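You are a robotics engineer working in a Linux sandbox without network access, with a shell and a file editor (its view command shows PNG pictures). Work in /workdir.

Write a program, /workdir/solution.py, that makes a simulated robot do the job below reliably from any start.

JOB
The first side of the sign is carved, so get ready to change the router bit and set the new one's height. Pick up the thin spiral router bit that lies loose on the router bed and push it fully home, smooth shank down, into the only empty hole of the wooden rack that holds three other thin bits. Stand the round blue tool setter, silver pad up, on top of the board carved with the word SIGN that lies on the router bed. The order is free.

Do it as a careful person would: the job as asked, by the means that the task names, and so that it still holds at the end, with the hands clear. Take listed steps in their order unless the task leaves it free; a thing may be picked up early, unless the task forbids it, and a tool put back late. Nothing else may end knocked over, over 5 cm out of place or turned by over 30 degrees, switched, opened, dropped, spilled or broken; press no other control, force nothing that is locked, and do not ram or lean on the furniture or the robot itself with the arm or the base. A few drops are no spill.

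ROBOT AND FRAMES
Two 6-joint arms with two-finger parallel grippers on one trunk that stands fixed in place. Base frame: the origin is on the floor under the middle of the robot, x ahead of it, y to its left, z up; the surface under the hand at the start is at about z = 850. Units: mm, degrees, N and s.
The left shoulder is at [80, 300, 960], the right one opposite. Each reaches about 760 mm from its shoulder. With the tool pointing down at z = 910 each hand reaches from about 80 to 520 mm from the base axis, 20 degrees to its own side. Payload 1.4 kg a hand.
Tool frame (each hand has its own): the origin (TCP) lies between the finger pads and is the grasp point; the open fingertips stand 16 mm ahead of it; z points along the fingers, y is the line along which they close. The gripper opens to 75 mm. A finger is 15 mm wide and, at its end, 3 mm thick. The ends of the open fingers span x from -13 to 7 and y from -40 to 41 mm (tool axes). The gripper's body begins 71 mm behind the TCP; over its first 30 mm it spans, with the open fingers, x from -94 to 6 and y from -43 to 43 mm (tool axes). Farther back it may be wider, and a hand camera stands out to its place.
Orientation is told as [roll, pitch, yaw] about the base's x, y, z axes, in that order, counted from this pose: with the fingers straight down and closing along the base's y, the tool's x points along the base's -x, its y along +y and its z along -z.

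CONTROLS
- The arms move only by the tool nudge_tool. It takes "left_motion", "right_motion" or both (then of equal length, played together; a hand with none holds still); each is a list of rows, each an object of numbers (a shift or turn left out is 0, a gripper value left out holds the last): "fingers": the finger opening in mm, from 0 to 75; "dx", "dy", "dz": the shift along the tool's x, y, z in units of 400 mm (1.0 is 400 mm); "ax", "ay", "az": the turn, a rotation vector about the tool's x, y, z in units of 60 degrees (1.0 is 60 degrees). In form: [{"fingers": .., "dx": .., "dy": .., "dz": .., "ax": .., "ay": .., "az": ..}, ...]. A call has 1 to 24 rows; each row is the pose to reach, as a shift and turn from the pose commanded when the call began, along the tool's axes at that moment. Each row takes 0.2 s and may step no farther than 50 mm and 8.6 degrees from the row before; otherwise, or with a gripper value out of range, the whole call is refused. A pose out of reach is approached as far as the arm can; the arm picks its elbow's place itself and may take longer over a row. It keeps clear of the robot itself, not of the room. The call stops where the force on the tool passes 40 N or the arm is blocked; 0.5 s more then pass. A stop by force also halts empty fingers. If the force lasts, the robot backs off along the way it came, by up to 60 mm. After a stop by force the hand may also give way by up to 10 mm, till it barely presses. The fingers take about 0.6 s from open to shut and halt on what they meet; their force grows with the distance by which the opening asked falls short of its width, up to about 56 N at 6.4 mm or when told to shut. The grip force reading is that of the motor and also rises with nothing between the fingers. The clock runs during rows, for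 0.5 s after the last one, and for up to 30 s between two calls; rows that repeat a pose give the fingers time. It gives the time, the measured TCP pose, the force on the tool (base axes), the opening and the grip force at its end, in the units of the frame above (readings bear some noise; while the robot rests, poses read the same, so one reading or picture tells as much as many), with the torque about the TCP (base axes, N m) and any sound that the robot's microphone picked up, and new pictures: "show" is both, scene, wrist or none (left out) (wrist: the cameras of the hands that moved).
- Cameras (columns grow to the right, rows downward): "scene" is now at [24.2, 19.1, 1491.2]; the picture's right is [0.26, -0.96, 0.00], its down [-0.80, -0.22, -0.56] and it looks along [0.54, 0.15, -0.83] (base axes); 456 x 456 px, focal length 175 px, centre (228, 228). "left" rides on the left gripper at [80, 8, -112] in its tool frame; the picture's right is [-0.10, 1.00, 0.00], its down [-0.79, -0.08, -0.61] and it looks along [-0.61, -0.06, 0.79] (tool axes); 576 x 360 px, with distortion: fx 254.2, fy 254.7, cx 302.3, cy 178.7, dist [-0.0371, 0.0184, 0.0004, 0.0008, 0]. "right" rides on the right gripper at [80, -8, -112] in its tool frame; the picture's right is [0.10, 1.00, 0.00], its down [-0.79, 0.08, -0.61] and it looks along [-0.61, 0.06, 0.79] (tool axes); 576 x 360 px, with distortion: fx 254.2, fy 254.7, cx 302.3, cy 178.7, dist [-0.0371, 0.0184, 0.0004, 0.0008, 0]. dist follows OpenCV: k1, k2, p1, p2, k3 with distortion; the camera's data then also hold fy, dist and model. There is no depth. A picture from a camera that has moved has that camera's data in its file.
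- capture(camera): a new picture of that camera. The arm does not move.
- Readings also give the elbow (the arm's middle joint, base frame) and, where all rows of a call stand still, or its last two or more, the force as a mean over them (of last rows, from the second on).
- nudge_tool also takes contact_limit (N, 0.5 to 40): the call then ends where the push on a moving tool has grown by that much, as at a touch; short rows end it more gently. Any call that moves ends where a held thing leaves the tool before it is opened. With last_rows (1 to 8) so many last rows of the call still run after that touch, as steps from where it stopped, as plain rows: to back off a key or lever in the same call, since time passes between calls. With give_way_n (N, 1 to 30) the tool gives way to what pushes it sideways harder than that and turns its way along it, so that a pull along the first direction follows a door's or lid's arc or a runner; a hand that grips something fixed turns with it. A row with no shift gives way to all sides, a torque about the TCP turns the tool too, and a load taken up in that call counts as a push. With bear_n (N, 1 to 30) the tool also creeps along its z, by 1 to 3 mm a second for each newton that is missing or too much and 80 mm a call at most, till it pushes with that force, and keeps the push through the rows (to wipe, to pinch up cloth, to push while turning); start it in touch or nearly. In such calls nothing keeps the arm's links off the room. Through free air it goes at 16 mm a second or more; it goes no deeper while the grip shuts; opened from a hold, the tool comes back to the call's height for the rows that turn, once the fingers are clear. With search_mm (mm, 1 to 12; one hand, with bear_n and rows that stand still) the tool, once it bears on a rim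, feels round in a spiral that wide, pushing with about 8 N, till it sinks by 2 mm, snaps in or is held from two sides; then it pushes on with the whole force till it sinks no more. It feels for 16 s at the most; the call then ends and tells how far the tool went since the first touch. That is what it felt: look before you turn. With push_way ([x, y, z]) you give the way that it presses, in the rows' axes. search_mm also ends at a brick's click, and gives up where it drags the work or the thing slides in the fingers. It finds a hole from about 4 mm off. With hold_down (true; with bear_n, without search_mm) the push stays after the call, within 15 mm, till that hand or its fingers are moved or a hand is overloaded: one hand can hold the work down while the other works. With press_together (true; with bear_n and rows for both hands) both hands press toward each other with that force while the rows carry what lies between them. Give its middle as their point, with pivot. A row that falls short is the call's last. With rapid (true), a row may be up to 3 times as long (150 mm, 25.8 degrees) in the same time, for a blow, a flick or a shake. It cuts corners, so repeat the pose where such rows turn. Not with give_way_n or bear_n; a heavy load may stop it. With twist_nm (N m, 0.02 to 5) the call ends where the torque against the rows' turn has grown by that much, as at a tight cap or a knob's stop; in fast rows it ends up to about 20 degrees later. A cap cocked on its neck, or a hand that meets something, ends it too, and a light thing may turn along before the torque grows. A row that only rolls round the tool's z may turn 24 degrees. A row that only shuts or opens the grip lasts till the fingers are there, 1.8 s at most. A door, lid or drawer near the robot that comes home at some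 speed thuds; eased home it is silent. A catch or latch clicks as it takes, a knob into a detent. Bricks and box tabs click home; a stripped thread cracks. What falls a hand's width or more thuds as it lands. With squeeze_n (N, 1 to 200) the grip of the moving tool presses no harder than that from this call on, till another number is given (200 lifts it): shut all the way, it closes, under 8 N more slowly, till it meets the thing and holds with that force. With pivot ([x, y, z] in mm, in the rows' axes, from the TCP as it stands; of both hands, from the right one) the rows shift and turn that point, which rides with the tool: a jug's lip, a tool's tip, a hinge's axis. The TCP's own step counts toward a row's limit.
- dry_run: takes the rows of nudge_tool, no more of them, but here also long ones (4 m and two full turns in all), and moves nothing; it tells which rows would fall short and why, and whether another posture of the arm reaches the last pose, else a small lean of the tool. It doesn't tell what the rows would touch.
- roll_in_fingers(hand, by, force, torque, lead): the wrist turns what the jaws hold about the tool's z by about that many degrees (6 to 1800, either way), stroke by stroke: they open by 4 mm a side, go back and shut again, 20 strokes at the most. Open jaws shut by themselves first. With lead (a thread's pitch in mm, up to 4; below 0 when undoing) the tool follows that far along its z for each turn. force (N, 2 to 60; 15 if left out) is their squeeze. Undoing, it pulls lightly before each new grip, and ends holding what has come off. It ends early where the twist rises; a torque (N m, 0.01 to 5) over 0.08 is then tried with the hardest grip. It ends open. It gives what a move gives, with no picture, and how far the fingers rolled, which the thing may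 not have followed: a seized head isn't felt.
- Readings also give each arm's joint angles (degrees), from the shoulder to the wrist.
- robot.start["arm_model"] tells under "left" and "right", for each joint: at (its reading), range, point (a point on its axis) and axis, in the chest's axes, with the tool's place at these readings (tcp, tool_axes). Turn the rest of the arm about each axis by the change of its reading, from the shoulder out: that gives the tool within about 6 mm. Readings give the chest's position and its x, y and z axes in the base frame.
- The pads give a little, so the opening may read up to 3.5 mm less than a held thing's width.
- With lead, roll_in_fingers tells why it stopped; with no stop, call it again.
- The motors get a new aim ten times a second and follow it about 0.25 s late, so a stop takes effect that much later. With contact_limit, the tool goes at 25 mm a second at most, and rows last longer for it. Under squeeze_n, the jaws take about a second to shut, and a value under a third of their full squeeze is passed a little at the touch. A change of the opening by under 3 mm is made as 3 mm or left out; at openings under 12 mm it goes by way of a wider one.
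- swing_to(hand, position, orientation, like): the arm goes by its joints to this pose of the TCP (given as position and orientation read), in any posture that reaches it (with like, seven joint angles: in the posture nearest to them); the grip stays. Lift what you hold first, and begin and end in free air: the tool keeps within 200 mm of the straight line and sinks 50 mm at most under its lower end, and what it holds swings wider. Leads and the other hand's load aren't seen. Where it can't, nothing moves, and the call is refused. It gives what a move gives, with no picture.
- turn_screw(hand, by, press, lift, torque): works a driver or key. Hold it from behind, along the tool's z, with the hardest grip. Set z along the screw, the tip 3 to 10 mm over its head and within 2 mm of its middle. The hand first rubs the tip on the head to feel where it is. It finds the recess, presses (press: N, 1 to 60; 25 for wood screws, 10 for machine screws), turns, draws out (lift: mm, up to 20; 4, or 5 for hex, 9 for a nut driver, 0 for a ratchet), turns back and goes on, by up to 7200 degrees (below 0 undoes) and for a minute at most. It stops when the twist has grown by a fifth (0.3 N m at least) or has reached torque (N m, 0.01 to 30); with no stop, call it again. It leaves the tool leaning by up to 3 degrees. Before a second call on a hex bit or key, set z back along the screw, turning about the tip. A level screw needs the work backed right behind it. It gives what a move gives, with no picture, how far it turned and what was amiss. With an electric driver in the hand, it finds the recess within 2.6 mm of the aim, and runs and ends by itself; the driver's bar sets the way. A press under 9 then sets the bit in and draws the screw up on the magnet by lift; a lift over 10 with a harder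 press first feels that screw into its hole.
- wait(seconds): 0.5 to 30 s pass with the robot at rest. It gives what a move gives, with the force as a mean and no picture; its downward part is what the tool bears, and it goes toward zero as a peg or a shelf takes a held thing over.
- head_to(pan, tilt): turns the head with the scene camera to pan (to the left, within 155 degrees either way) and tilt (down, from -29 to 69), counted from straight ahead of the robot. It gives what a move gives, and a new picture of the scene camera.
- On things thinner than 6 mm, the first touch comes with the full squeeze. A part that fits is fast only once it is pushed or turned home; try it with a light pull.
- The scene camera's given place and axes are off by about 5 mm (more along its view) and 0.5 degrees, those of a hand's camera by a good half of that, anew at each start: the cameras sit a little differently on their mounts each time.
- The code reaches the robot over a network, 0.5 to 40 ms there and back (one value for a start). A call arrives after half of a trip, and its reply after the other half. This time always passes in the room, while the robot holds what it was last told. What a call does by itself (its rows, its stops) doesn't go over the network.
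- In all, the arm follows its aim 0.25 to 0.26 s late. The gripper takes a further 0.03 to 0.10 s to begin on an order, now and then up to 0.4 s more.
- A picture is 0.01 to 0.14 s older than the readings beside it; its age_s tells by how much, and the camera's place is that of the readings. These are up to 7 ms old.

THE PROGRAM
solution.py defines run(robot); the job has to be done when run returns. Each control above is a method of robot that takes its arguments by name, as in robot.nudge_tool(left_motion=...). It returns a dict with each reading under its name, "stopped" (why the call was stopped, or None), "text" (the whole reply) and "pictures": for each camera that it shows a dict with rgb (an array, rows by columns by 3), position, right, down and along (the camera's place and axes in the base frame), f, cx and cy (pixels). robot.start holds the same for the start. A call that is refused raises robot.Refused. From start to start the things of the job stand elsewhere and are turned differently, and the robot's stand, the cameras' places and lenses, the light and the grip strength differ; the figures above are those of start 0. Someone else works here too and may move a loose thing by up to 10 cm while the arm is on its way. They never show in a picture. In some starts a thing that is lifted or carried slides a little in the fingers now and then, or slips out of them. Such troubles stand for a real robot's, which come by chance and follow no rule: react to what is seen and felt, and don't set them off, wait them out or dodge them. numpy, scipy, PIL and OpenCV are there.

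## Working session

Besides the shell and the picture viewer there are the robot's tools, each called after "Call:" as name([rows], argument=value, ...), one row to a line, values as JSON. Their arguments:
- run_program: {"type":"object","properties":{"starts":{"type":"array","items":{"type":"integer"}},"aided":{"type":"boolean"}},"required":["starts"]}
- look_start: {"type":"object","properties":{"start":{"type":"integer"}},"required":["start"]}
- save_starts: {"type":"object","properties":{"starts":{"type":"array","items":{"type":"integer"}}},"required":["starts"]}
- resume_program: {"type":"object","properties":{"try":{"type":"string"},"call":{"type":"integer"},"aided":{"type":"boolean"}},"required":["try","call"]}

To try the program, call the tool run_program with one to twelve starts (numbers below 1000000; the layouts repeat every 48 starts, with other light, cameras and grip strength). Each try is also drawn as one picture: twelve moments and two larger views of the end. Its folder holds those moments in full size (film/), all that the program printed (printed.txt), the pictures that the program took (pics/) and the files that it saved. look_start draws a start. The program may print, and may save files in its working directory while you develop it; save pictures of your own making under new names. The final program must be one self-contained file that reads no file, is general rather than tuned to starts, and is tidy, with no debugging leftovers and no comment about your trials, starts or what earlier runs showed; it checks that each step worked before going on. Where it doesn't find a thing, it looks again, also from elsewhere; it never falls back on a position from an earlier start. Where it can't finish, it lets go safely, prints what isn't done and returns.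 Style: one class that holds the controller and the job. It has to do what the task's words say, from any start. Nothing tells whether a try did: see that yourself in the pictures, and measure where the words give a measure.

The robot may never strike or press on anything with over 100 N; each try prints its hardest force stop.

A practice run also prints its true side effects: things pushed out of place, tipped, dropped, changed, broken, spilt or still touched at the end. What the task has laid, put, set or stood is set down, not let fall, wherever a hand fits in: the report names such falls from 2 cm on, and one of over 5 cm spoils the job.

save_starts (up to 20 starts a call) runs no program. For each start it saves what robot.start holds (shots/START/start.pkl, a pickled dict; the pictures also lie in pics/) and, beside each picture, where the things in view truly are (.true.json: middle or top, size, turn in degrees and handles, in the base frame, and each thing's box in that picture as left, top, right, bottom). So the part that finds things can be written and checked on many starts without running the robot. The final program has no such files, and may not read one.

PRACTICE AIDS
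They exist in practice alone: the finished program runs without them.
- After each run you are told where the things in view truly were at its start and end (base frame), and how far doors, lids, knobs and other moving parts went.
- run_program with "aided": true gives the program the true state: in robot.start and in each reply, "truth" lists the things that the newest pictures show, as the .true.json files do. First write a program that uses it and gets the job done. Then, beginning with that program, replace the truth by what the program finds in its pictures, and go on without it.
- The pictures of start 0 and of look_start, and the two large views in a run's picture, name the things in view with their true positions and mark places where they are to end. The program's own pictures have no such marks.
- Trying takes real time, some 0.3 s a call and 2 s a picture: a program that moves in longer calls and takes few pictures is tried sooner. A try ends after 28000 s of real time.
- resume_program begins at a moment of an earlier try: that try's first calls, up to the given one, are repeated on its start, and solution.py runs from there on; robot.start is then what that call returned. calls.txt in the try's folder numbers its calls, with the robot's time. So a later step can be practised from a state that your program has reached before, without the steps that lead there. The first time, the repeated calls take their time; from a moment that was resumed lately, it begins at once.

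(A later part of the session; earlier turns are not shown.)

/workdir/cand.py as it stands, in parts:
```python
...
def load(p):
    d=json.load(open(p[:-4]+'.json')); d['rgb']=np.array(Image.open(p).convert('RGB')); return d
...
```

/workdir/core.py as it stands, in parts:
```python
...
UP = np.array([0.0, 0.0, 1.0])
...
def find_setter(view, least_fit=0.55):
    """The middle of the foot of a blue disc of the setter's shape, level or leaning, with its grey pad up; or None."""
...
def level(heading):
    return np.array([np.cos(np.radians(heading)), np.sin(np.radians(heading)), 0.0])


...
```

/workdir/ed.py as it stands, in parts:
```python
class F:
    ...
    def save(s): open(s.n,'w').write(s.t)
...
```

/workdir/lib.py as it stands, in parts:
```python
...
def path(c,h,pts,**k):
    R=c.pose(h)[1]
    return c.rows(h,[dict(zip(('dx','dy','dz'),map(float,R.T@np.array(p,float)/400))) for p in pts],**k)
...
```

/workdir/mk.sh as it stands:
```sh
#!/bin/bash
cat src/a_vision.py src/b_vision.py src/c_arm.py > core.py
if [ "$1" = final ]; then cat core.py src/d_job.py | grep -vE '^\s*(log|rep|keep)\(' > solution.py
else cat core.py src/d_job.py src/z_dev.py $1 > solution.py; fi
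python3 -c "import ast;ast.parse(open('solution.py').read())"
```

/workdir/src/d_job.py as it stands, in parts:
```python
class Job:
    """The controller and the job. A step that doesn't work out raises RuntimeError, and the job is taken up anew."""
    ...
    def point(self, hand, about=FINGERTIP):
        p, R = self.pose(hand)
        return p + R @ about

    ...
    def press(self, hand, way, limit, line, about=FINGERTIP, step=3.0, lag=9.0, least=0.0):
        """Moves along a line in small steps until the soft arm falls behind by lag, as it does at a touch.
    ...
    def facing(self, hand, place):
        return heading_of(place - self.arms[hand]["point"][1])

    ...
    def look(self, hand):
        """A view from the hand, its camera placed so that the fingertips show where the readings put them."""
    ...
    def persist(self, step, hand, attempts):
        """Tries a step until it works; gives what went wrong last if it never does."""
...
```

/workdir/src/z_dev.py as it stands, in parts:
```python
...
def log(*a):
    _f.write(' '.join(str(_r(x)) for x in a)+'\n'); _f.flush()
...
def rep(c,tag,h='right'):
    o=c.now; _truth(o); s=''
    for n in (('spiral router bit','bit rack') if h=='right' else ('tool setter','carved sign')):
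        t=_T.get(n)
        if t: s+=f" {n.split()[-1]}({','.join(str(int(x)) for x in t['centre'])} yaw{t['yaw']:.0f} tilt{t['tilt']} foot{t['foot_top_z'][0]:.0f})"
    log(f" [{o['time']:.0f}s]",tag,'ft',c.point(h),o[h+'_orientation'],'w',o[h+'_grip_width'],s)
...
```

View /workdir/chk_b.png

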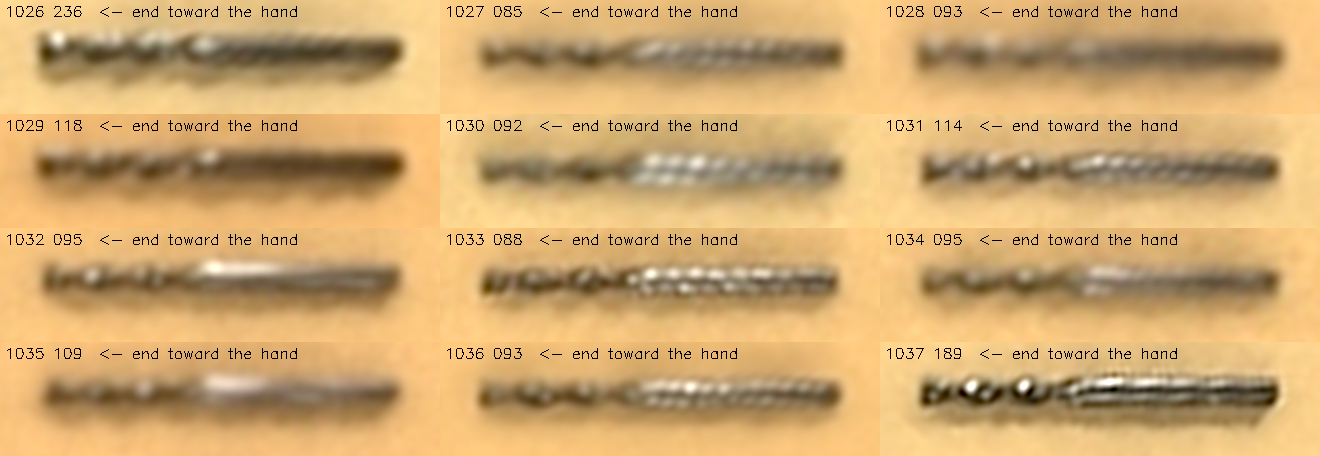

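View /workdir/chk_f.png

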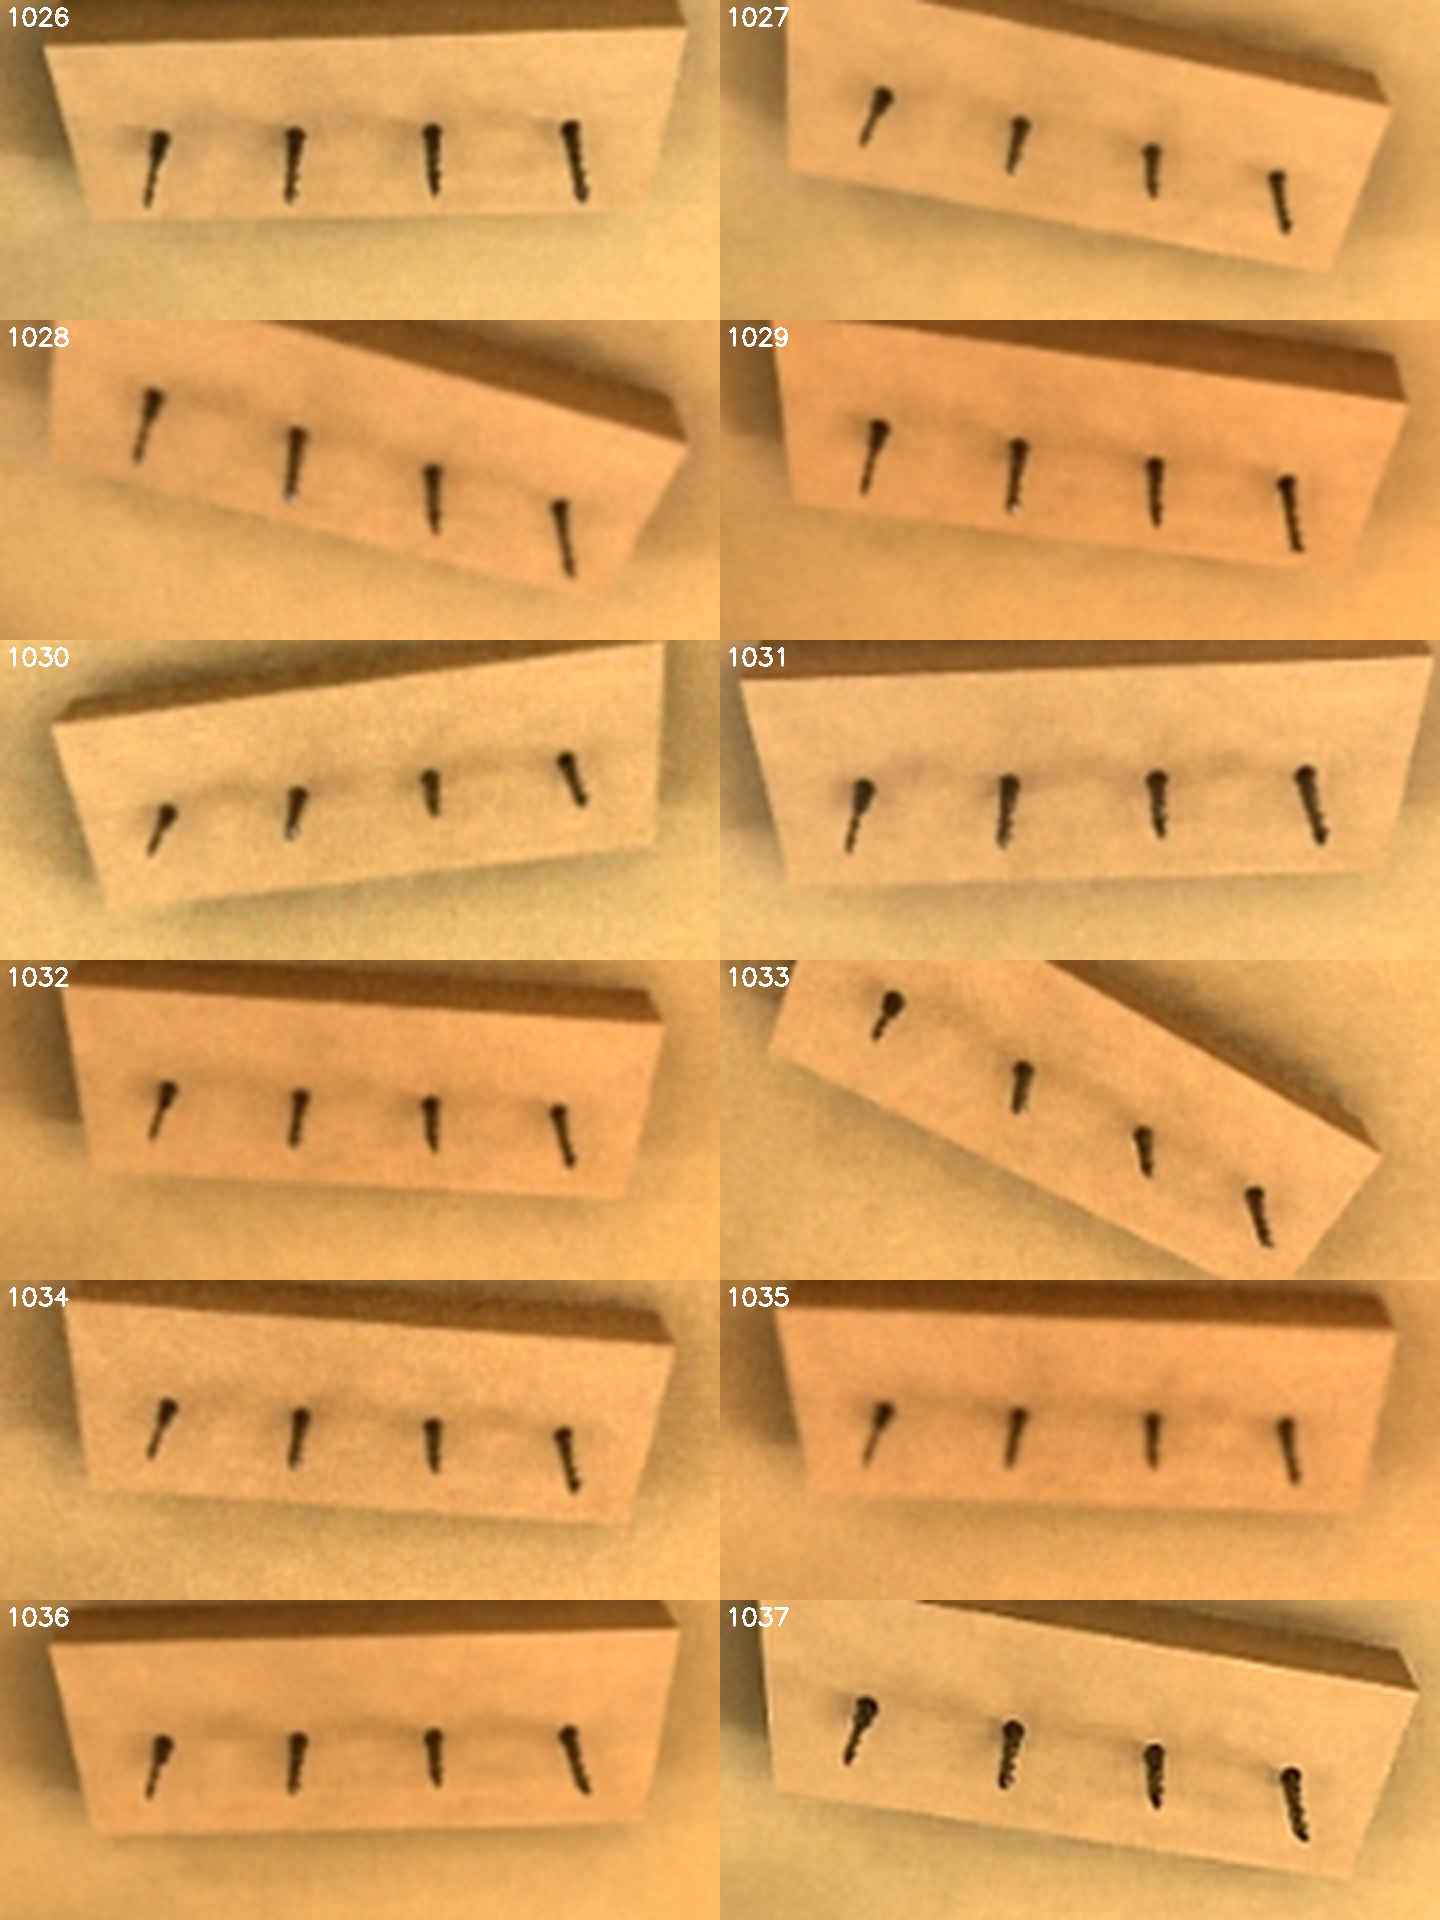

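```bash
cd /workdir && cat sheet.py; cat chk_end.py; awk '{print $1,$2,$4}' runs/058_start1037/calls.txt | head -130 | tr '\n' ';'
```

```text
import sys, glob, os
import numpy as np, cv2
from PIL import Image
d=sys.argv[1]
times={int(l.split()[0]):l.split()[1] for l in open(d+'/calls.txt') if l[0].isdigit()}
ps=sorted(glob.glob(d+'/pics/*.png'), key=lambda p:int(os.path.basename(p).split('_')[0]))
ps=[p for p in ps if not os.path.basename(p).startswith('000')]
tiles=[]
for p in ps:
    im=np.array(Image.open(p).convert('RGB')).astype(np.float32)
    im=(im/np.percentile(im,98)*255).clip(0,255).astype(np.uint8)
    if 'scene' in p: im=im[40:280,40:424]
    else: im=im[0:240,96:480]
    im=cv2.resize(im,(256,160),interpolation=cv2.INTER_AREA)
    cv2.putText(im,os.path.basename(p)[:-4],(3,155),0,0.45,(0,255,0),1)
    tiles.append(im)
n=7
while len(tiles)%n: tiles.append(np.zeros_like(tiles[0]))
Image.fromarray(np.vstack([np.hstack(tiles[i:i+n]) for i in range(0,len(tiles),n)])).save(sys.argv[2])
# For each try: the last view from above of the loose bit before it was pinched, and the first view of the pinch.
import sys, glob, json, os
import numpy as np, cv2
from PIL import Image
import solution as S
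def load(p):
    d=json.load(open(p[:-4]+'.json')); d['rgb']=np.array(Image.open(p).convert('RGB')); return d
dirs=sorted(sum([glob.glob('runs/%s_*'%a) for a in sys.argv[2:]],[]))
tiles=[]
for d in dirs:
    ps=sorted(glob.glob(d+'/pics/*_right.png'), key=lambda p:int(os.path.basename(p).split('_')[0]))
    seen=[]; pinch=None
    for p in ps[1:]:
        v=S.make_view(load(p))
        steep=-v['R'][2,2]
        if v['t'][2]<935 and seen:   # the camera is low: the hand leans to pinch
            pinch=v; break
        bits=[e for e in S.find_bits(v,S.BED) if np.linalg.norm(S.project(v,e.mean(0))-[302,110])<90]
        if bits: seen.append((np.linalg.norm(bits[0].mean(0)-v['t']),v,bits[0],p))
    if pinch is None: print(d,'?'); continue
    _,v,e,p=min([s for s in seen if np.linalg.norm(s[2].mean(0)-seen[-1][2].mean(0))<30 and -S.unit(s[2].mean(0)-s[1]['t'])[2]>0.55] or seen,key=lambda s:s[0])
    if np.linalg.norm(e[0]-pinch['t'])>np.linalg.norm(e[1]-pinch['t']): e=e[::-1]
    a,b=S.project(v,e); w=S.unit(b-a); n=np.array([-w[1],w[0]]); L=np.linalg.norm(b-a)
    s,t=np.meshgrid(np.linspace(-0.12,1.12,440),np.linspace(-0.16,0.16,114))
    uv=(a+L*(s[...,None]*w+t[...,None]*n)).astype(np.float32)
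    im=cv2.remap(v['rgb'],uv,None,cv2.INTER_LANCZOS4)
    im=((im/np.percentile(im,99)).clip(0,1)**0.75*255).astype(np.uint8)
    cv2.putText(im,d[-4:]+' '+os.path.basename(p)[:3]+'  <- end toward the hand',(4,16),0,0.5,(0,0,0),1)
    tiles.append(im)
while len(tiles)%3: tiles.append(np.zeros_like(tiles[0]))
Image.fromarray(np.vstack([np.hstack(tiles[i:i+3]) for i in range(0,len(tiles),3)])).save(sys.argv[1])
1 1.4 nudge_tool;2 2.9 nudge_tool;3 5.7 nudge_tool;4 6.4 nudge_tool;5 7.7 nudge_tool;6 10.3 nudge_tool;7 11.0 nudge_tool;8 12.1 head_to;9 14.9 nudge_tool;10 15.7 nudge_tool;11 15.7 capture;12 19.1 nudge_tool;13 22.7 nudge_tool;14 23.6 nudge_tool;15 23.6 capture;16 24.6 nudge_tool;17 25.8 nudge_tool;18 26.7 nudge_tool;19 26.7 capture;20 27.9 nudge_tool;21 29.6 nudge_tool;22 30.6 nudge_tool;23 30.6 capture;24 31.7 nudge_tool;25 33.8 nudge_tool;26 34.6 nudge_tool;27 34.6 capture;28 36.1 nudge_tool;29 36.8 nudge_tool;30 36.8 capture;31 38.3 nudge_tool;32 39.0 nudge_tool;33 39.0 capture;34 40.0 nudge_tool;35 41.0 nudge_tool;36 41.9 nudge_tool;37 42.8 nudge_tool;38 43.8 nudge_tool;39 44.7 nudge_tool;40 45.6 nudge_tool;41 46.5 nudge_tool;42 47.5 nudge_tool;43 48.4 nudge_tool;44 49.4 nudge_tool;45 50.4 nudge_tool;46 51.3 nudge_tool;47 52.2 nudge_tool;48 53.2 nudge_tool;49 54.1 nudge_tool;50 55.0 nudge_tool;51 56.0 nudge_tool;52 56.9 nudge_tool;53 57.8 nudge_tool;54 58.7 nudge_tool;55 59.7 nudge_tool;56 60.6 nudge_tool;57 61.5 nudge_tool;58 62.5 nudge_tool;59 63.4 nudge_tool;60 64.3 nudge_tool;61 65.2 nudge_tool;62 66.2 nudge_tool;63 67.1 nudge_tool;64 68.0 nudge_tool;65 69.0 nudge_tool;66 69.9 nudge_tool;67 70.8 nudge_tool;68 71.8 nudge_tool;69 72.7 nudge_tool;70 73.6 nudge_tool;71 74.5 nudge_tool;72 75.5 nudge_tool;73 76.4 nudge_tool;74 77.3 nudge_tool;75 78.3 nudge_tool;76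 79.2 nudge_tool;77 80.1 nudge_tool;78 81.1 nudge_tool;79 82.0 nudge_tool;80 82.9 nudge_tool;81 83.8 nudge_tool;82 84.8 nudge_tool;83 85.7 nudge_tool;84 86.6 nudge_tool;85 87.6 nudge_tool;86 88.5 nudge_tool;87 89.4 nudge_tool;88 90.4 nudge_tool;89 91.3 nudge_tool;90 92.4 nudge_tool;91 93.9 nudge_tool;92 95.5 nudge_tool;93 99.6 nudge_tool;94 100.3 nudge_tool;95 101.6 head_to;96 104.5 nudge_tool;97 105.2 nudge_tool;98 105.2 capture;99 108.7 nudge_tool;100 110.9 nudge_tool;101 111.7 nudge_tool;102 111.7 capture;103 113.4 nudge_tool;104 114.1 nudge_tool;105 114.1 capture;106 115.1 nudge_tool;107 116.1 nudge_tool;108 117.0 nudge_tool;109 117.9 nudge_tool;110 118.8 nudge_tool;111 119.8 nudge_tool;112 120.7 nudge_tool;113 121.6 nudge_tool;114 122.6 nudge_tool;115 123.5 nudge_tool;116 124.4 nudge_tool;117 125.4 nudge_tool;118 126.3 nudge_tool;119 127.2 nudge_tool;120 127.2 capture;121 129.0 nudge_tool;122 130.2 nudge_tool;123 132.3 nudge_tool;124 133.0 nudge_tool;125 134.0 nudge_tool;126 134.9 nudge_tool;127 135.8 nudge_tool;128 136.8 nudge_tool;129 137.7 nudge_tool;130 138.6 nudge_tool;
```

```bash
cd /workdir && cat > sheet_left.py <<'EOF'
import sys, glob, os
import numpy as np, cv2
from PIL import Image
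rows=[]; n=7
for d in sys.argv[2:]:
    ps=sorted(glob.glob(d+'/pics/*.png'), key=lambda p:int(os.path.basename(p).split('_')[0]))
    ps=[p for p in ps if not os.path.basename(p).startswith('000')]
    last=min(int(os.path.basename(p).split('_')[0]) for p in ps if 'right' in p)
    ps=[p for p in ps if int(os.path.basename(p).split('_')[0])<last][:-1]
    tiles=[]
    for p in ps:
        im=np.array(Image.open(p).convert('RGB')).astype(np.float32)
        im=(im/np.percentile(im,98)*255).clip(0,255).astype(np.uint8)
        im=im[80:240,60:316] if 'scene' in p else im[0:240,96:480]
        im=cv2.resize(im,(256,160),interpolation=cv2.INTER_AREA)
        cv2.putText(im,d[-4:]+' '+os.path.basename(p)[:-4],(3,155),0,0.45,(0,255,0),1)
        tiles.append(im)
    while len(tiles)%n: tiles.append(np.zeros_like(tiles[0]))
    rows+=[np.hstack(tiles[i:i+n]) for i in range(0,len(tiles),n)]
Image.fromarray(np.vstack(rows)).save(sys.argv[1])
EOF
python3 sheet_left.py s1.png runs/058_start1026 runs/058_start1037; python3 sheet_left.py s2.png runs/058_start1029 runs/058_start1031 runs/058_start1034; python3 sheet.py runs/058_start1028 s3.png
```

```text
(no output)
```

View /workdir/s1.png

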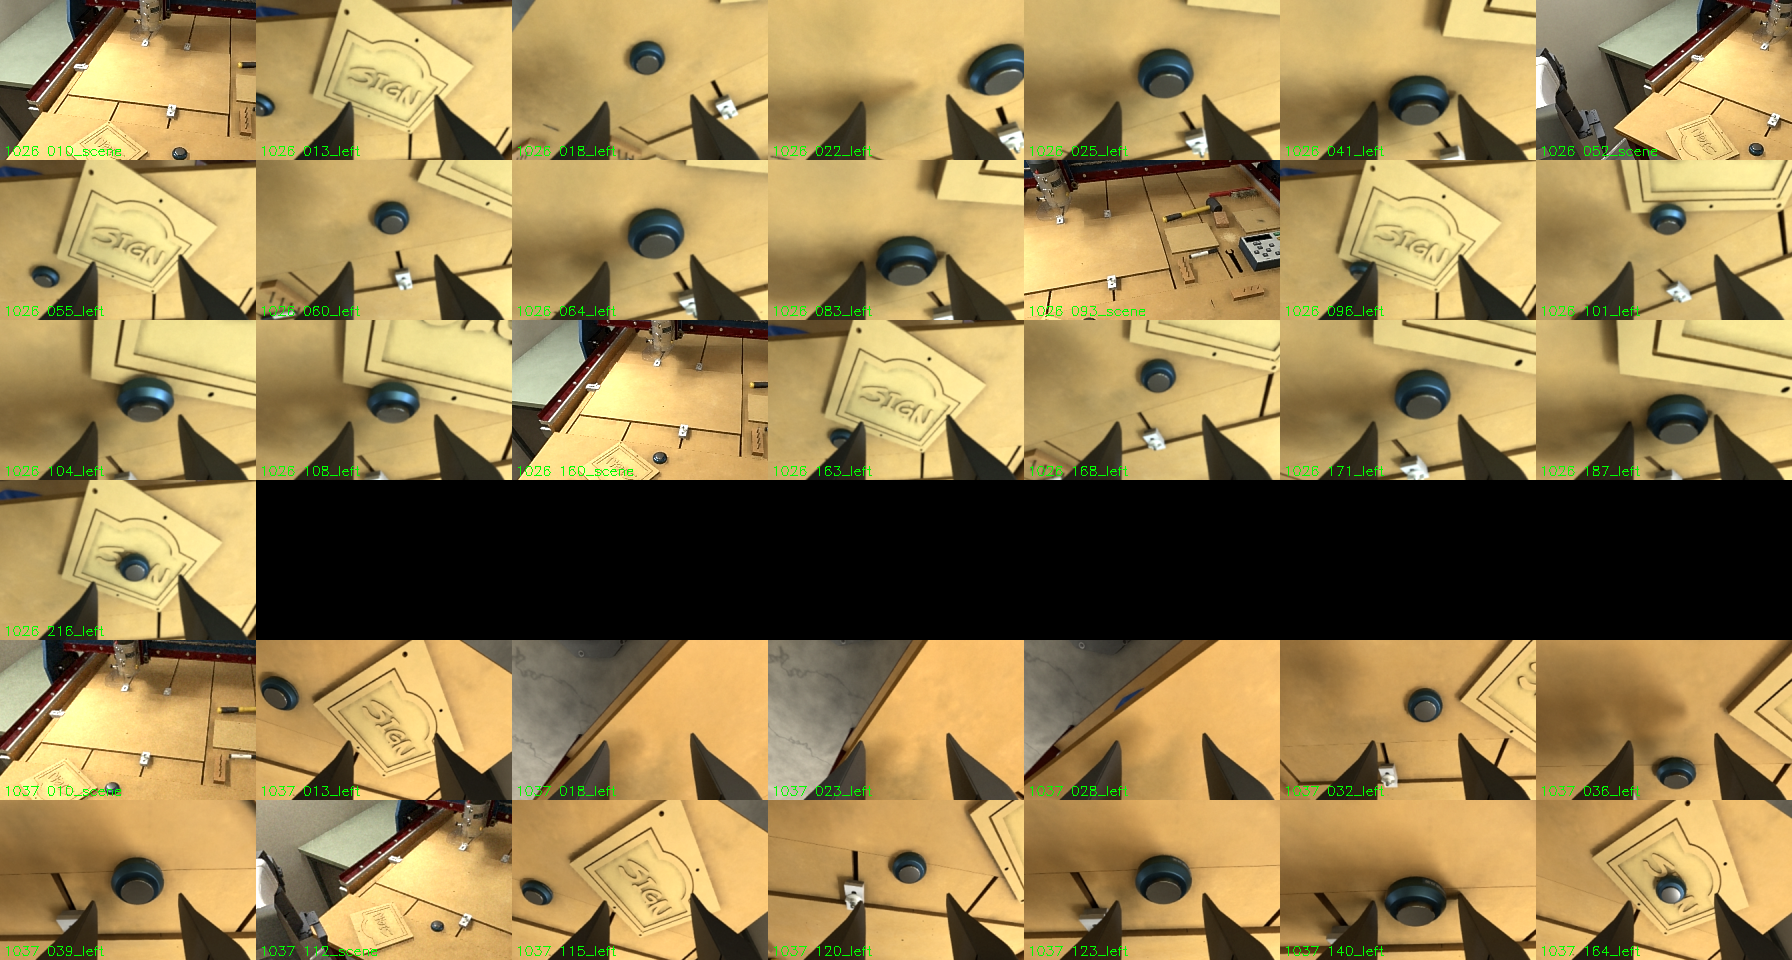

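View /workdir/s2.png

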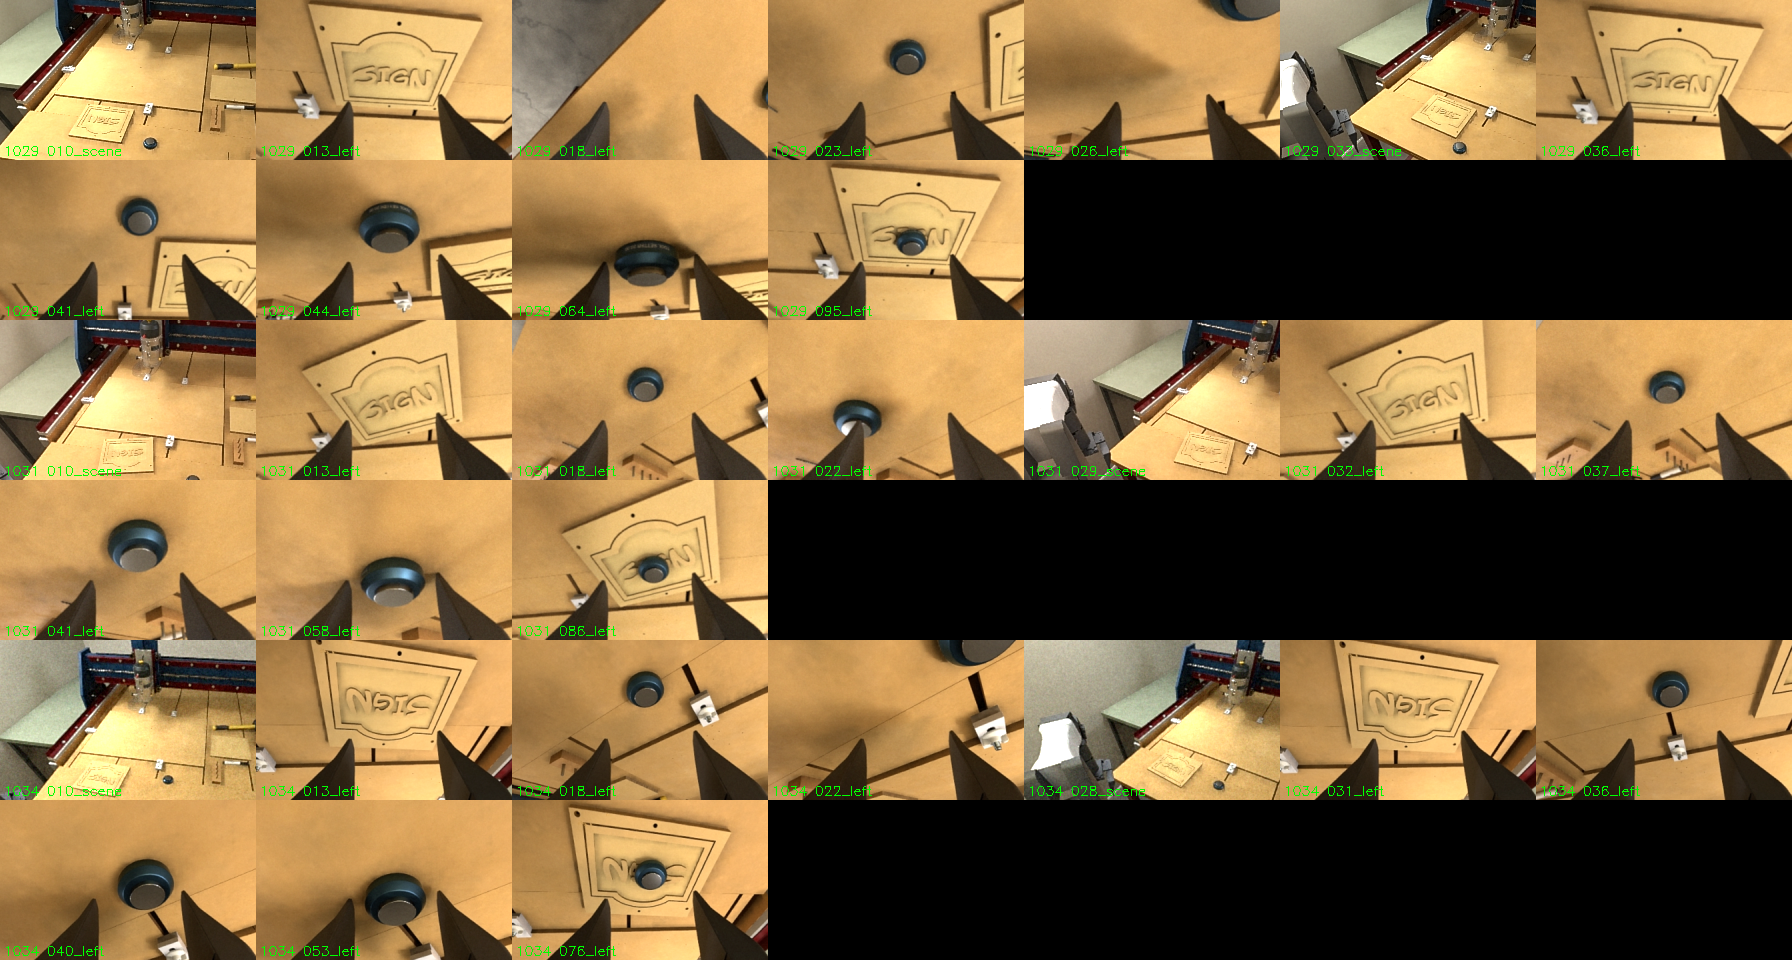

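```bash
cd /workdir && cat src/z_dev.py; cat src/x_res.py; grep -n "def press" -A22 src/c_arm.py; ls runs/058_start1037/film
```

```text
import pickle, builtins
_f=open('log.txt','w'); _n=[0]
np.set_printoptions(precision=1,suppress=True,linewidth=220,legacy='1.25')
def _r(a):
    if isinstance(a,float): return round(float(a),3)
    if isinstance(a,(list,tuple)): return [_r(x) for x in a]
    if isinstance(a,np.ndarray): return np.round(a,2 if np.abs(a).max(initial=0)<30 else 1).tolist()
    return a
def log(*a):
    _f.write(' '.join(str(_r(x)) for x in a)+'\n'); _f.flush()
_T={}
def _truth(o):
    for t in o.get('truth') or []: _T[t['name']]=t
def rep(c,tag,h='right'):
    o=c.now; _truth(o); s=''
    for n in (('spiral router bit','bit rack') if h=='right' else ('tool setter','carved sign')):
        t=_T.get(n)
        if t: s+=f" {n.split()[-1]}({','.join(str(int(x)) for x in t['centre'])} yaw{t['yaw']:.0f} tilt{t['tilt']} foot{t['foot_top_z'][0]:.0f})"
    log(f" [{o['time']:.0f}s]",tag,'ft',c.point(h),o[h+'_orientation'],'w',o[h+'_grip_width'],s)
def keep(c,cam,view):
    _n[0]+=1; _truth(c.now)
    v={k:(x.astype(np.uint8) if k=='rgb' else x) for k,x in view.items() if k not in('hue','wood','hidden')}
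    pickle.dump(dict(view=v,cam=cam,truth=dict(_T),now={k:x for k,x in c.now.items() if k not in('pictures','truth','arm_model')}),open(f'v{_n[0]:03}.pkl','wb'))
    log(f'  <v{_n[0]:03} {cam}>')
Job.stand_setter=lambda self,attempt:None
_p=Job.persist
Job.persist=lambda self,step,hand,attempts:_p(self,step,hand,min(attempts,3))
_i=Job.__init__
def _init(self,robot):
    if 'arm_model' not in robot.start:
        robot.start['arm_model']=pickle.load(open('/workdir/shots/0/start.pkl','rb'))['arm_model']
    _i(self,robot)
Job.__init__=_init
00_0s.png
01_19s.png
02_42s.png
03_64s.png
04_87s.png
05_109s.png
06_129s.png
07_157s.png
08_197s.png
09_244s.png
10_304s.png
11_374s.png
```

View /workdir/runs/058_start1037/film.png

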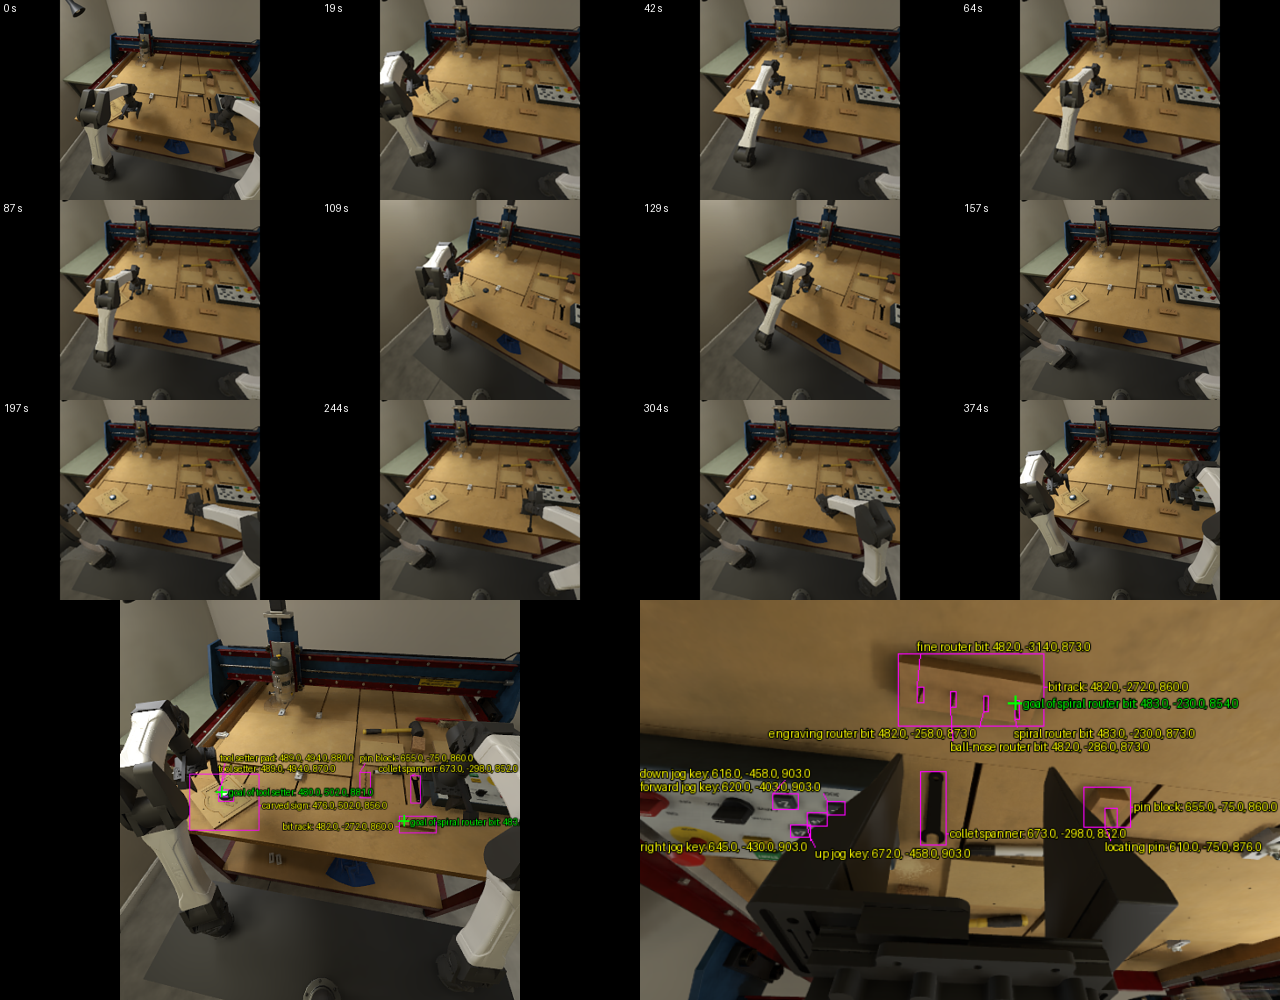

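```bash
cd /workdir && ls src; grep -n "def press" -A24 src/d_job.py
cat > src/x_trace.py <<'EOF'
Job.run=lambda self: log(self.persist(self.stand_setter,'left',3))
_s=Job.shift
def _shift(self,hand,by,*a,**k):
    try: _s(self,hand,by,*a,**k)
    finally:
        o=self.now
        log('    sh',o['time'],np.array(by,float),'->',self.point(hand),o[hand+'_orientation'],'F',o[hand+'_wrist_force'],'q',o[hand+'_joint angles'],o['stopped'] or '')
Job.shift=_shift
EOF
./mk.sh src/x_trace.py
```

```text
a_vision.py
b_vision.py
c_arm.py
d_job.py
only_bit.py
x_deep.py
x_near.py
x_off.py
x_peck.py
x_res.py
z_dev.py
106:    def press(self, hand, way, limit, line, about=FINGERTIP, step=3.0, lag=9.0, least=0.0):
107-        """Moves along a line in small steps until the soft arm falls behind by lag, as it does at a touch.
108-
109-        The joints' friction lets the arm through in jerks, so it may fall behind by two of those without a touch, and
110-        by more before it gets going. Over the first part of the way (least) it pushes on against three times the lag."""
111-        start, trail = self.point(hand, about), [0.0]
112-        while True:
113-            off = line - self.point(hand, about)
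114-            self.shift(hand, way * step + np.clip(0.5 * (off - way * (off @ way)), -step, step), pace=step)
115-            trail.append((self.point(hand, about) - start) @ way)
116-            if trail[-1] > limit:
117-                raise RuntimeError("the %s hand met nothing where it felt for it" % hand)
118-            self.jerk = np.diff(trail).max()
119-            window = round(max(3 * lag * (trail[-1] < least), 21 * (trail[-1] < 3), 2.2 * self.jerk, lag) / step)
120-            if len(trail) > window and trail[-1] - trail[-1 - window] < 0.25 * lag:
121-                log("   press", step, np.round(np.diff(trail), 1))
122-                return self.point(hand, about)
123-
124-    def approach(self, place, R, about):
125-        """Brings a point of the tool down to a place, or till it rests, in steps that the joints' friction lets through."""
126-        self.steer("right", np.r_[place[:2], max(place[2] + 8, self.point("right", about)[2])], R, about, pace=6)
127-        lag = 0.0
128-        for _ in range(14):
129-            before = self.point("right", about)
130-            off = place - before
```

Call:
run_program(starts=[1037], aided=true)

```text
start 1037: the program ran to its end; ended at 92 s after 81 calls; force stops 0; side effects: none; picture: runs/059_start1037/film.png
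truly, at the start (base frame, mm): spiral router bit middle [469.0, -130.0, 852.0], turned 90.0 degrees; front bit rack hole top [480.0, -228.0, 854.0], turned 180.0 degrees; tool setter middle [500.0, 305.0, 858.0], turned -145.0 degrees; carved sign middle [476.0, 502.0, 856.0], turned 55.0 degrees; ball-nose router bit middle [480.0, -284.0, 873.0], turned 180.0 degrees; fine router bit middle [480.0, -312.0, 873.0], turned 180.0 degrees; bit rack middle [480.0, -270.0, 860.0], turned 180.0 degrees; engraving router bit middle [480.0, -256.0, 873.0], turned 180.0 degrees; tool setter pad middle [500.0, 305.0, 868.0], slid to -0.0 (shut 0.0, open 3.0); down jog key middle [616.0, -458.0, 903.0], slid to -0.0 (shut 0.0, open 3.0); hold-down clamp middle [661.0, 221.0, 860.0], turned 91.0 degrees; collet spanner middle [673.0, -298.0, 852.0], turned 0.0 degrees; locating pin middle [610.0, -75.0, 876.0], turned -90.0 degrees; up jog key middle [672.0, -458.0, 903.0], slid to -0.0 (shut 0.0, open 3.0); program dial middle [635.0, -515.0, 909.0], turned to 180.0 degrees (shut 0.0, open 180.0); locating pin middle [640.0, -75.0, 876.0], turned -90.0 degrees
truly, at the end (base frame, mm): front bit rack hole top [480.0, -228.0, 854.0], turned 180.0 degrees; tool setter middle [492.0, 496.0, 870.0], turned -123.0 degrees; carved sign middle [476.0, 502.0, 856.0], turned 55.0 degrees; tool setter pad middle [492.0, 496.0, 880.0], slid to -0.0 (shut 0.0, open 3.0); fine router bit middle [480.0, -312.0, 873.0], turned 180.0 degrees; wing nut middle [659.0, 221.0, 876.0], turned -90.0 degrees; hold-down clamp middle [661.0, 221.0, 860.0], turned 91.0 degrees; clamp bolt middle [659.0, 221.0, 863.0], turned -90.0 degrees; bit rack middle [480.0, -270.0, 860.0], turned 180.0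 degrees; down jog key middle [616.0, -458.0, 903.0], slid to -0.0 (shut 0.0, open 3.0); forward jog key middle [620.0, -403.0, 903.0], slid to -0.0 (shut 0.0, open 3.0)
truly, parts that move: tool setter pad slides from 0 (shut) to 3 (open) mm: -0 at the start, -0 to -0 on the way, -0 at the end; down jog key slides from 0 (shut) to 3 (open) mm: -0 at the start, -0 to -0 on the way, -0 at the end; up jog key slides from 0 (shut) to 3 (open) mm: -0 at the start, -0 to -0 on the way, -0 at the end; program dial turns from 0 (shut) to 180 (open) degrees: 180 at the start, 180 to 180 on the way, 180 at the end; forward jog key slides from 0 (shut) to 3 (open) mm: -0 at the start, -0 to -0 on the way, -0 at the end
```

```bash
cd /workdir && cut -c1-200 runs/059_start1037/log.txt | head -60; cat runs/058_start1037/pics/039_left.json | tr -d '\n ' | cut -c1-400; echo;  cat runs/058_start1037/pics/036_left.json | tr -d '\n ' | cut -c1-400
```

```text
    sh 1.4 [0.0, 0.0, 71.9] -> [392.1, 300.2, 933.8] [-0.4, 0.8, -0.1] F [-2.6, 0.3, -2.6] q [-0.2, 25.3, 0.0, 80.6, 74.8, 89.6, -0.3] 
    sh 6.4 [-0.97, -1.91, -3.25] -> [169.0, 469.3, 1000.7] [-0.4, 0.0, 60.0] F [1.7, 2.6, 2.6] q [-58.0, -4.1, 0.0, 100.2, 84.0, 89.6, 1.9] 
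    sh 7.7 [0.0, 0.0, 72.5] -> [387.5, -299.2, 936.5] [-0.3, 1.1, 0.5] F [-1.0, -0.7, -2.1] q [0.3, 24.6, 0.0, 81.0, 75.5, 90.3, -0.2] 
    sh 11.0 [-3.62, 4.06, 1.79] -> [189.3, -458.7, 1000.0] [0.3, 0.4, -54.9] F [1.4, 1.1, -0.8] q [-51.9, -3.1, 0.0, 99.5, 84.0, 89.7, 3.1] 
  <v001 scene>
signs [[464.2, 498.1, 862.0], [341.8, -259.0, 862.0]] spots [[484.0, 296.0, 850.0], [656.0, 212.0, 850.0]]
    sh 15.7 [0.56, -1.09, 0.12] -> [396.4, 462.5, 994.9] [0.1, -9.0, 27.2] F [-6.1, -2.6, -3.6] q [-25.8, 26.4, 0.0, 63.7, 80.9, 90.3, 1.3] 
range 0.898 151.431
  <v002 left>
frames [0.912, 0.434]
sign seen [478.9, 499.9, 856.7] 0.065 0.912 [-0.8, -1.98] from [464.2, 498.1, 862.0]
setter off the middle [-150.2, -113.7, 0.0]
 [16s] checked ft [396.4, 462.5, 994.9] [0.1, -9.0, 27.2] w 75.0  setter(500,305,858 yaw-145 tilt0 foot850) sign(476,502,856 yaw55 tilt0 foot850)
    sh 23.6 [-1.7, -0.8, -40.4] -> [345.2, 61.1, 901.1] [-0.2, 0.1, -42.1] F [0.8, 0.1, 1.9] q [40.1, 34.7, 0.0, 73.5, 71.9, 89.8, -2.0] 
range 0.815 151.382
  <v003 left>
    sh 24.6 [0.0, 0.0, 39.9] -> [343.9, 62.9, 934.7] [-0.2, 0.7, -42.0] F [-7.3, 7.0, -4.0] q [40.1, 34.8, 0.0, 65.9, 80.0, 89.8, -2.0] 
    sh 26.7 [5.6, -3.8, -36.9] -> [345.3, -19.6, 902.3] [0.2, -3.3, -50.2] F [0.6, -0.5, 1.5] q [48.5, 46.6, 0.0, 52.7, 77.4, 90.1, -1.7] 
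range 0.625 150.602
  <v004 left>
    sh 27.9 [-12.4, 14.9, 38.7] -> [332.9, -4.1, 929.1] [0.2, -2.0, -50.1] F [3.2, -3.9, 0.4] q [48.3, 42.8, 0.0, 53.4, 81.8, 90.1, -1.8] 
    sh 30.5 [0.9, 1.3, -37.6] -> [348.0, 128.3, 904.9] [0.1, -0.7, -32.6] F [0.7, 0.1, 1.6] q [31.1, 25.1, 0.0, 87.1, 67.0, 90.1, -1.5] 
range 0.963 151.088
  <v005 left>
    sh 31.6 [0.0, 0.0, 36.1] -> [346.5, 130.8, 933.4] [0.1, 0.3, -32.5] F [-0.8, -0.9, -2.2] q [30.9, 25.0, 0.0, 80.9, 74.3, 90.1, -1.6] 
    sh 34.5 [0.83, 0.8, -7.48] -> [464.3, 296.9, 982.4] [-0.1, -9.6, -0.5] F [-5.6, -0.5, -0.6] q [0.4, 33.7, 0.0, 55.4, 81.3, 89.9, 0.0] 
range 0.684 151.213
  <v006 left>
setter seen [506.5, 306.9, 845.6] from [484.0, 296.0, 850.0]
lean 10
    sh 36.7 [-0.04, 0.52, 0.07] -> [500.3, 306.4, 883.5] [-0.1, -9.8, 1.0] F [0.1, -0.5, 2.0] q [-0.9, 41.3, 0.0, 65.7, 63.3, 89.9, 0.1] 
range 0.939 151.485
  <v007 left>
over setter None from [506.5, 306.9, 845.6]
TROUBLE the fingers didn't get round the setter
 [37s] trouble ft [500.3, 306.4, 883.5] [-0.1, -9.8, 1.0] w 75.0  setter(410,301,858 yaw-148 tilt0 foot850) sign(476,502,856 yaw55 tilt0 foot850)
    sh 37.9 [0.0, 0.0, 57.5] -> [497.1, 307.1, 935.9] [-0.1, -9.5, 1.0] F [-10.7, -0.7, -3.6] q [-1.0, 41.3, 0.0, 53.7, 75.5, 89.9, 0.0] 
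    sh 43.8 [-4.74, -3.42, 1.76] -> [169.9, 470.0, 1001.4] [0.1, -0.3, 60.4] F [1.9, 2.2, 2.0] q [-57.7, -4.1, 0.0, 100.1, 83.8, 90.1, 2.8] 
  <v008 scene>
signs [[470.5, 493.7, 862.0], [341.8, -259.0, 862.0]] spots [[396.0, 288.0, 850.0], [644.0, 208.0, 850.0]]
    sh 48.6 [5.12, 1.43, -3.97] -> [403.0, 458.9, 994.9] [-0.1, -9.1, 26.4] F [-9.3, -3.1, -5.1] q [-25.0, 27.5, 0.0, 62.1, 81.3, 90.1, 1.3] 
range 0.92 151.041
  <v009 left>
frames [0.874, 0.399, 0.261, 0.465]
sign seen [479.7, 503.3, 858.5] 0.065 0.874 [-0.65, -1.47] from [470.5, 493.7, 862.0]
    sh 54.8 [0.04, -0.42, 5.09] -> [389.2, 287.0, 978.7] [-0.1, -2.6, 12.6] F [1.7, 0.4, 0.1] q [0.6, 21.3, 0.0, 75.5, 80.7, 90.4, 13.2] 
range 0.764 151.305
  <v010 left>
setter seen [416.2, 302.0, 841.3] from [396.0, 288.0, 850.0]
lean 10
    sh 57.0 [-2.74, 0.66, -1.23] -> [410.3, 302.2, 879.5] [0.3, -10.2, 0.1] F [4.2, -0.5, -1.3] q [-0.2, 20.1, 0.0, 99.2, 50.6, 90.2, -0.2] 
range 0.901 151.479
  <v011 left>
over setter [412.0, 302.2, 848.9] from [416.2, 302.0, 841.3]
    sh 58.0 [-2.25, 0.01, -3.0] -> [406.5, 302.6, 876.4] [0.3, -9.9, 0.1] F [4.4, -0.8, -0.6] q [-0.3, 19.8, 0.0, 100.3, 50.0, 90.2, -0.2] 
    sh 58.9 [-0.35, -0.19, -3.0] -> [407.8, 302.7, 875.9] [0.3, -10.2, 0.1] F [3.0, -0.9, 0.9] q [-0.3, 19.8, 0.0, 100.5, 49.5, 90.2, -0.2] 
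    sh 59.9 [-1.0, -0.24, -3.0] -> [405.7, 302.5, 871.3] [0.3, -10.0, 0.1] F [3.5, -0.7, 0.9] q [-0.3, 19.8, 0.0, 101.5, 48.6, 90.2, -0.2] 
    sh 60.8 [0.08, -0.14, -3.0] -> [405.8, 301.7, 869.3] [0.3, -10.2, -0.1] F [0.1, -0.2, -0.8] q [-0.1, 19.8, 0.0, 102.0, 48.1, 90.2, -0.2] 
    sh 61.7 [0.0, 0.26, -3.0] -> [406.9, 302.3, 868.3] [0.3, -10.5, 0.0] F [3.0, -1.3, 1.1] q [-0.2, 19.8, 0.0, 102.2, 47.5, 90.2, -0.2] 
    sh 62.6 [-0.54, -0.04, -3.0] -> [407.4, 302.5, 865.8] [0.3, -10.8, 0.0] F [1.0, -0.9, 1.1] q [-0.2, 19.8, 0.0, 102.8, 46.7, 90.2, -0.2] 
{"position":[475.1,310.3,991.4],"right":[0.0835,0.9961,0.0274],"down":[0.5929,-0.0717,0.8021],"along":[0.801,-0.0507,-0.5966],"f":254.2,"cx":302.3,"cy":178.7,"fy":254.7,"dist":[-0.0371,0.0184,0.0004,0.0008,0],"model":"radial","age_s":0.042}

{"position":[403.9,312.8,996.7],"right":[0.0795,0.9967,0.0152],"down":[0.6689,-0.0646,0.7406],"along":[0.7391,-0.0488,-0.6718],"f":254.2,"cx":302.3,"cy":178.7,"fy":254.7,"dist":[-0.0371,0.0184,0.0004,0.0008,0],"model":"radial","age_s":0.016}
```

```bash
cd /workdir && cat > src/x_trace2.py <<'EOF'
_i=Job.__init__
def _init(self,robot):
    if 'arm_model' not in robot.start:
        robot.start['arm_model']=pickle.load(open('/workdir/shots/0/start.pkl','rb'))['arm_model']
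    _i(self,robot)
Job.__init__=_init
def _run(self):
    self.tip_ranges['left']=[151.2]
    self.now=self.robot.wait(seconds=0.5)
    seen=find_setter(self.look('left')); heading=self.facing('left',seen)
    log('seen',seen); rep(self,'over','left')
    try: self.press('left',-UP,60,seen-6.2*level(heading))
    except RuntimeError as e: log(e)
    self.look('left'); rep(self,'end','left')
Job.run=_run
_s=Job.shift
def _shift(self,hand,by,*a,**k):
    try: _s(self,hand,by,*a,**k)
    finally:
        o=self.now
        log('    sh',o['time'],np.array(by,float),'->',self.point(hand),o[hand+'_orientation'],'F',o[hand+'_wrist_force'],'q',o[hand+'_joint angles'],o['stopped'] or '')
Job.shift=_shift
EOF
./mk.sh src/x_trace2.py
```

```text
(no output)
```

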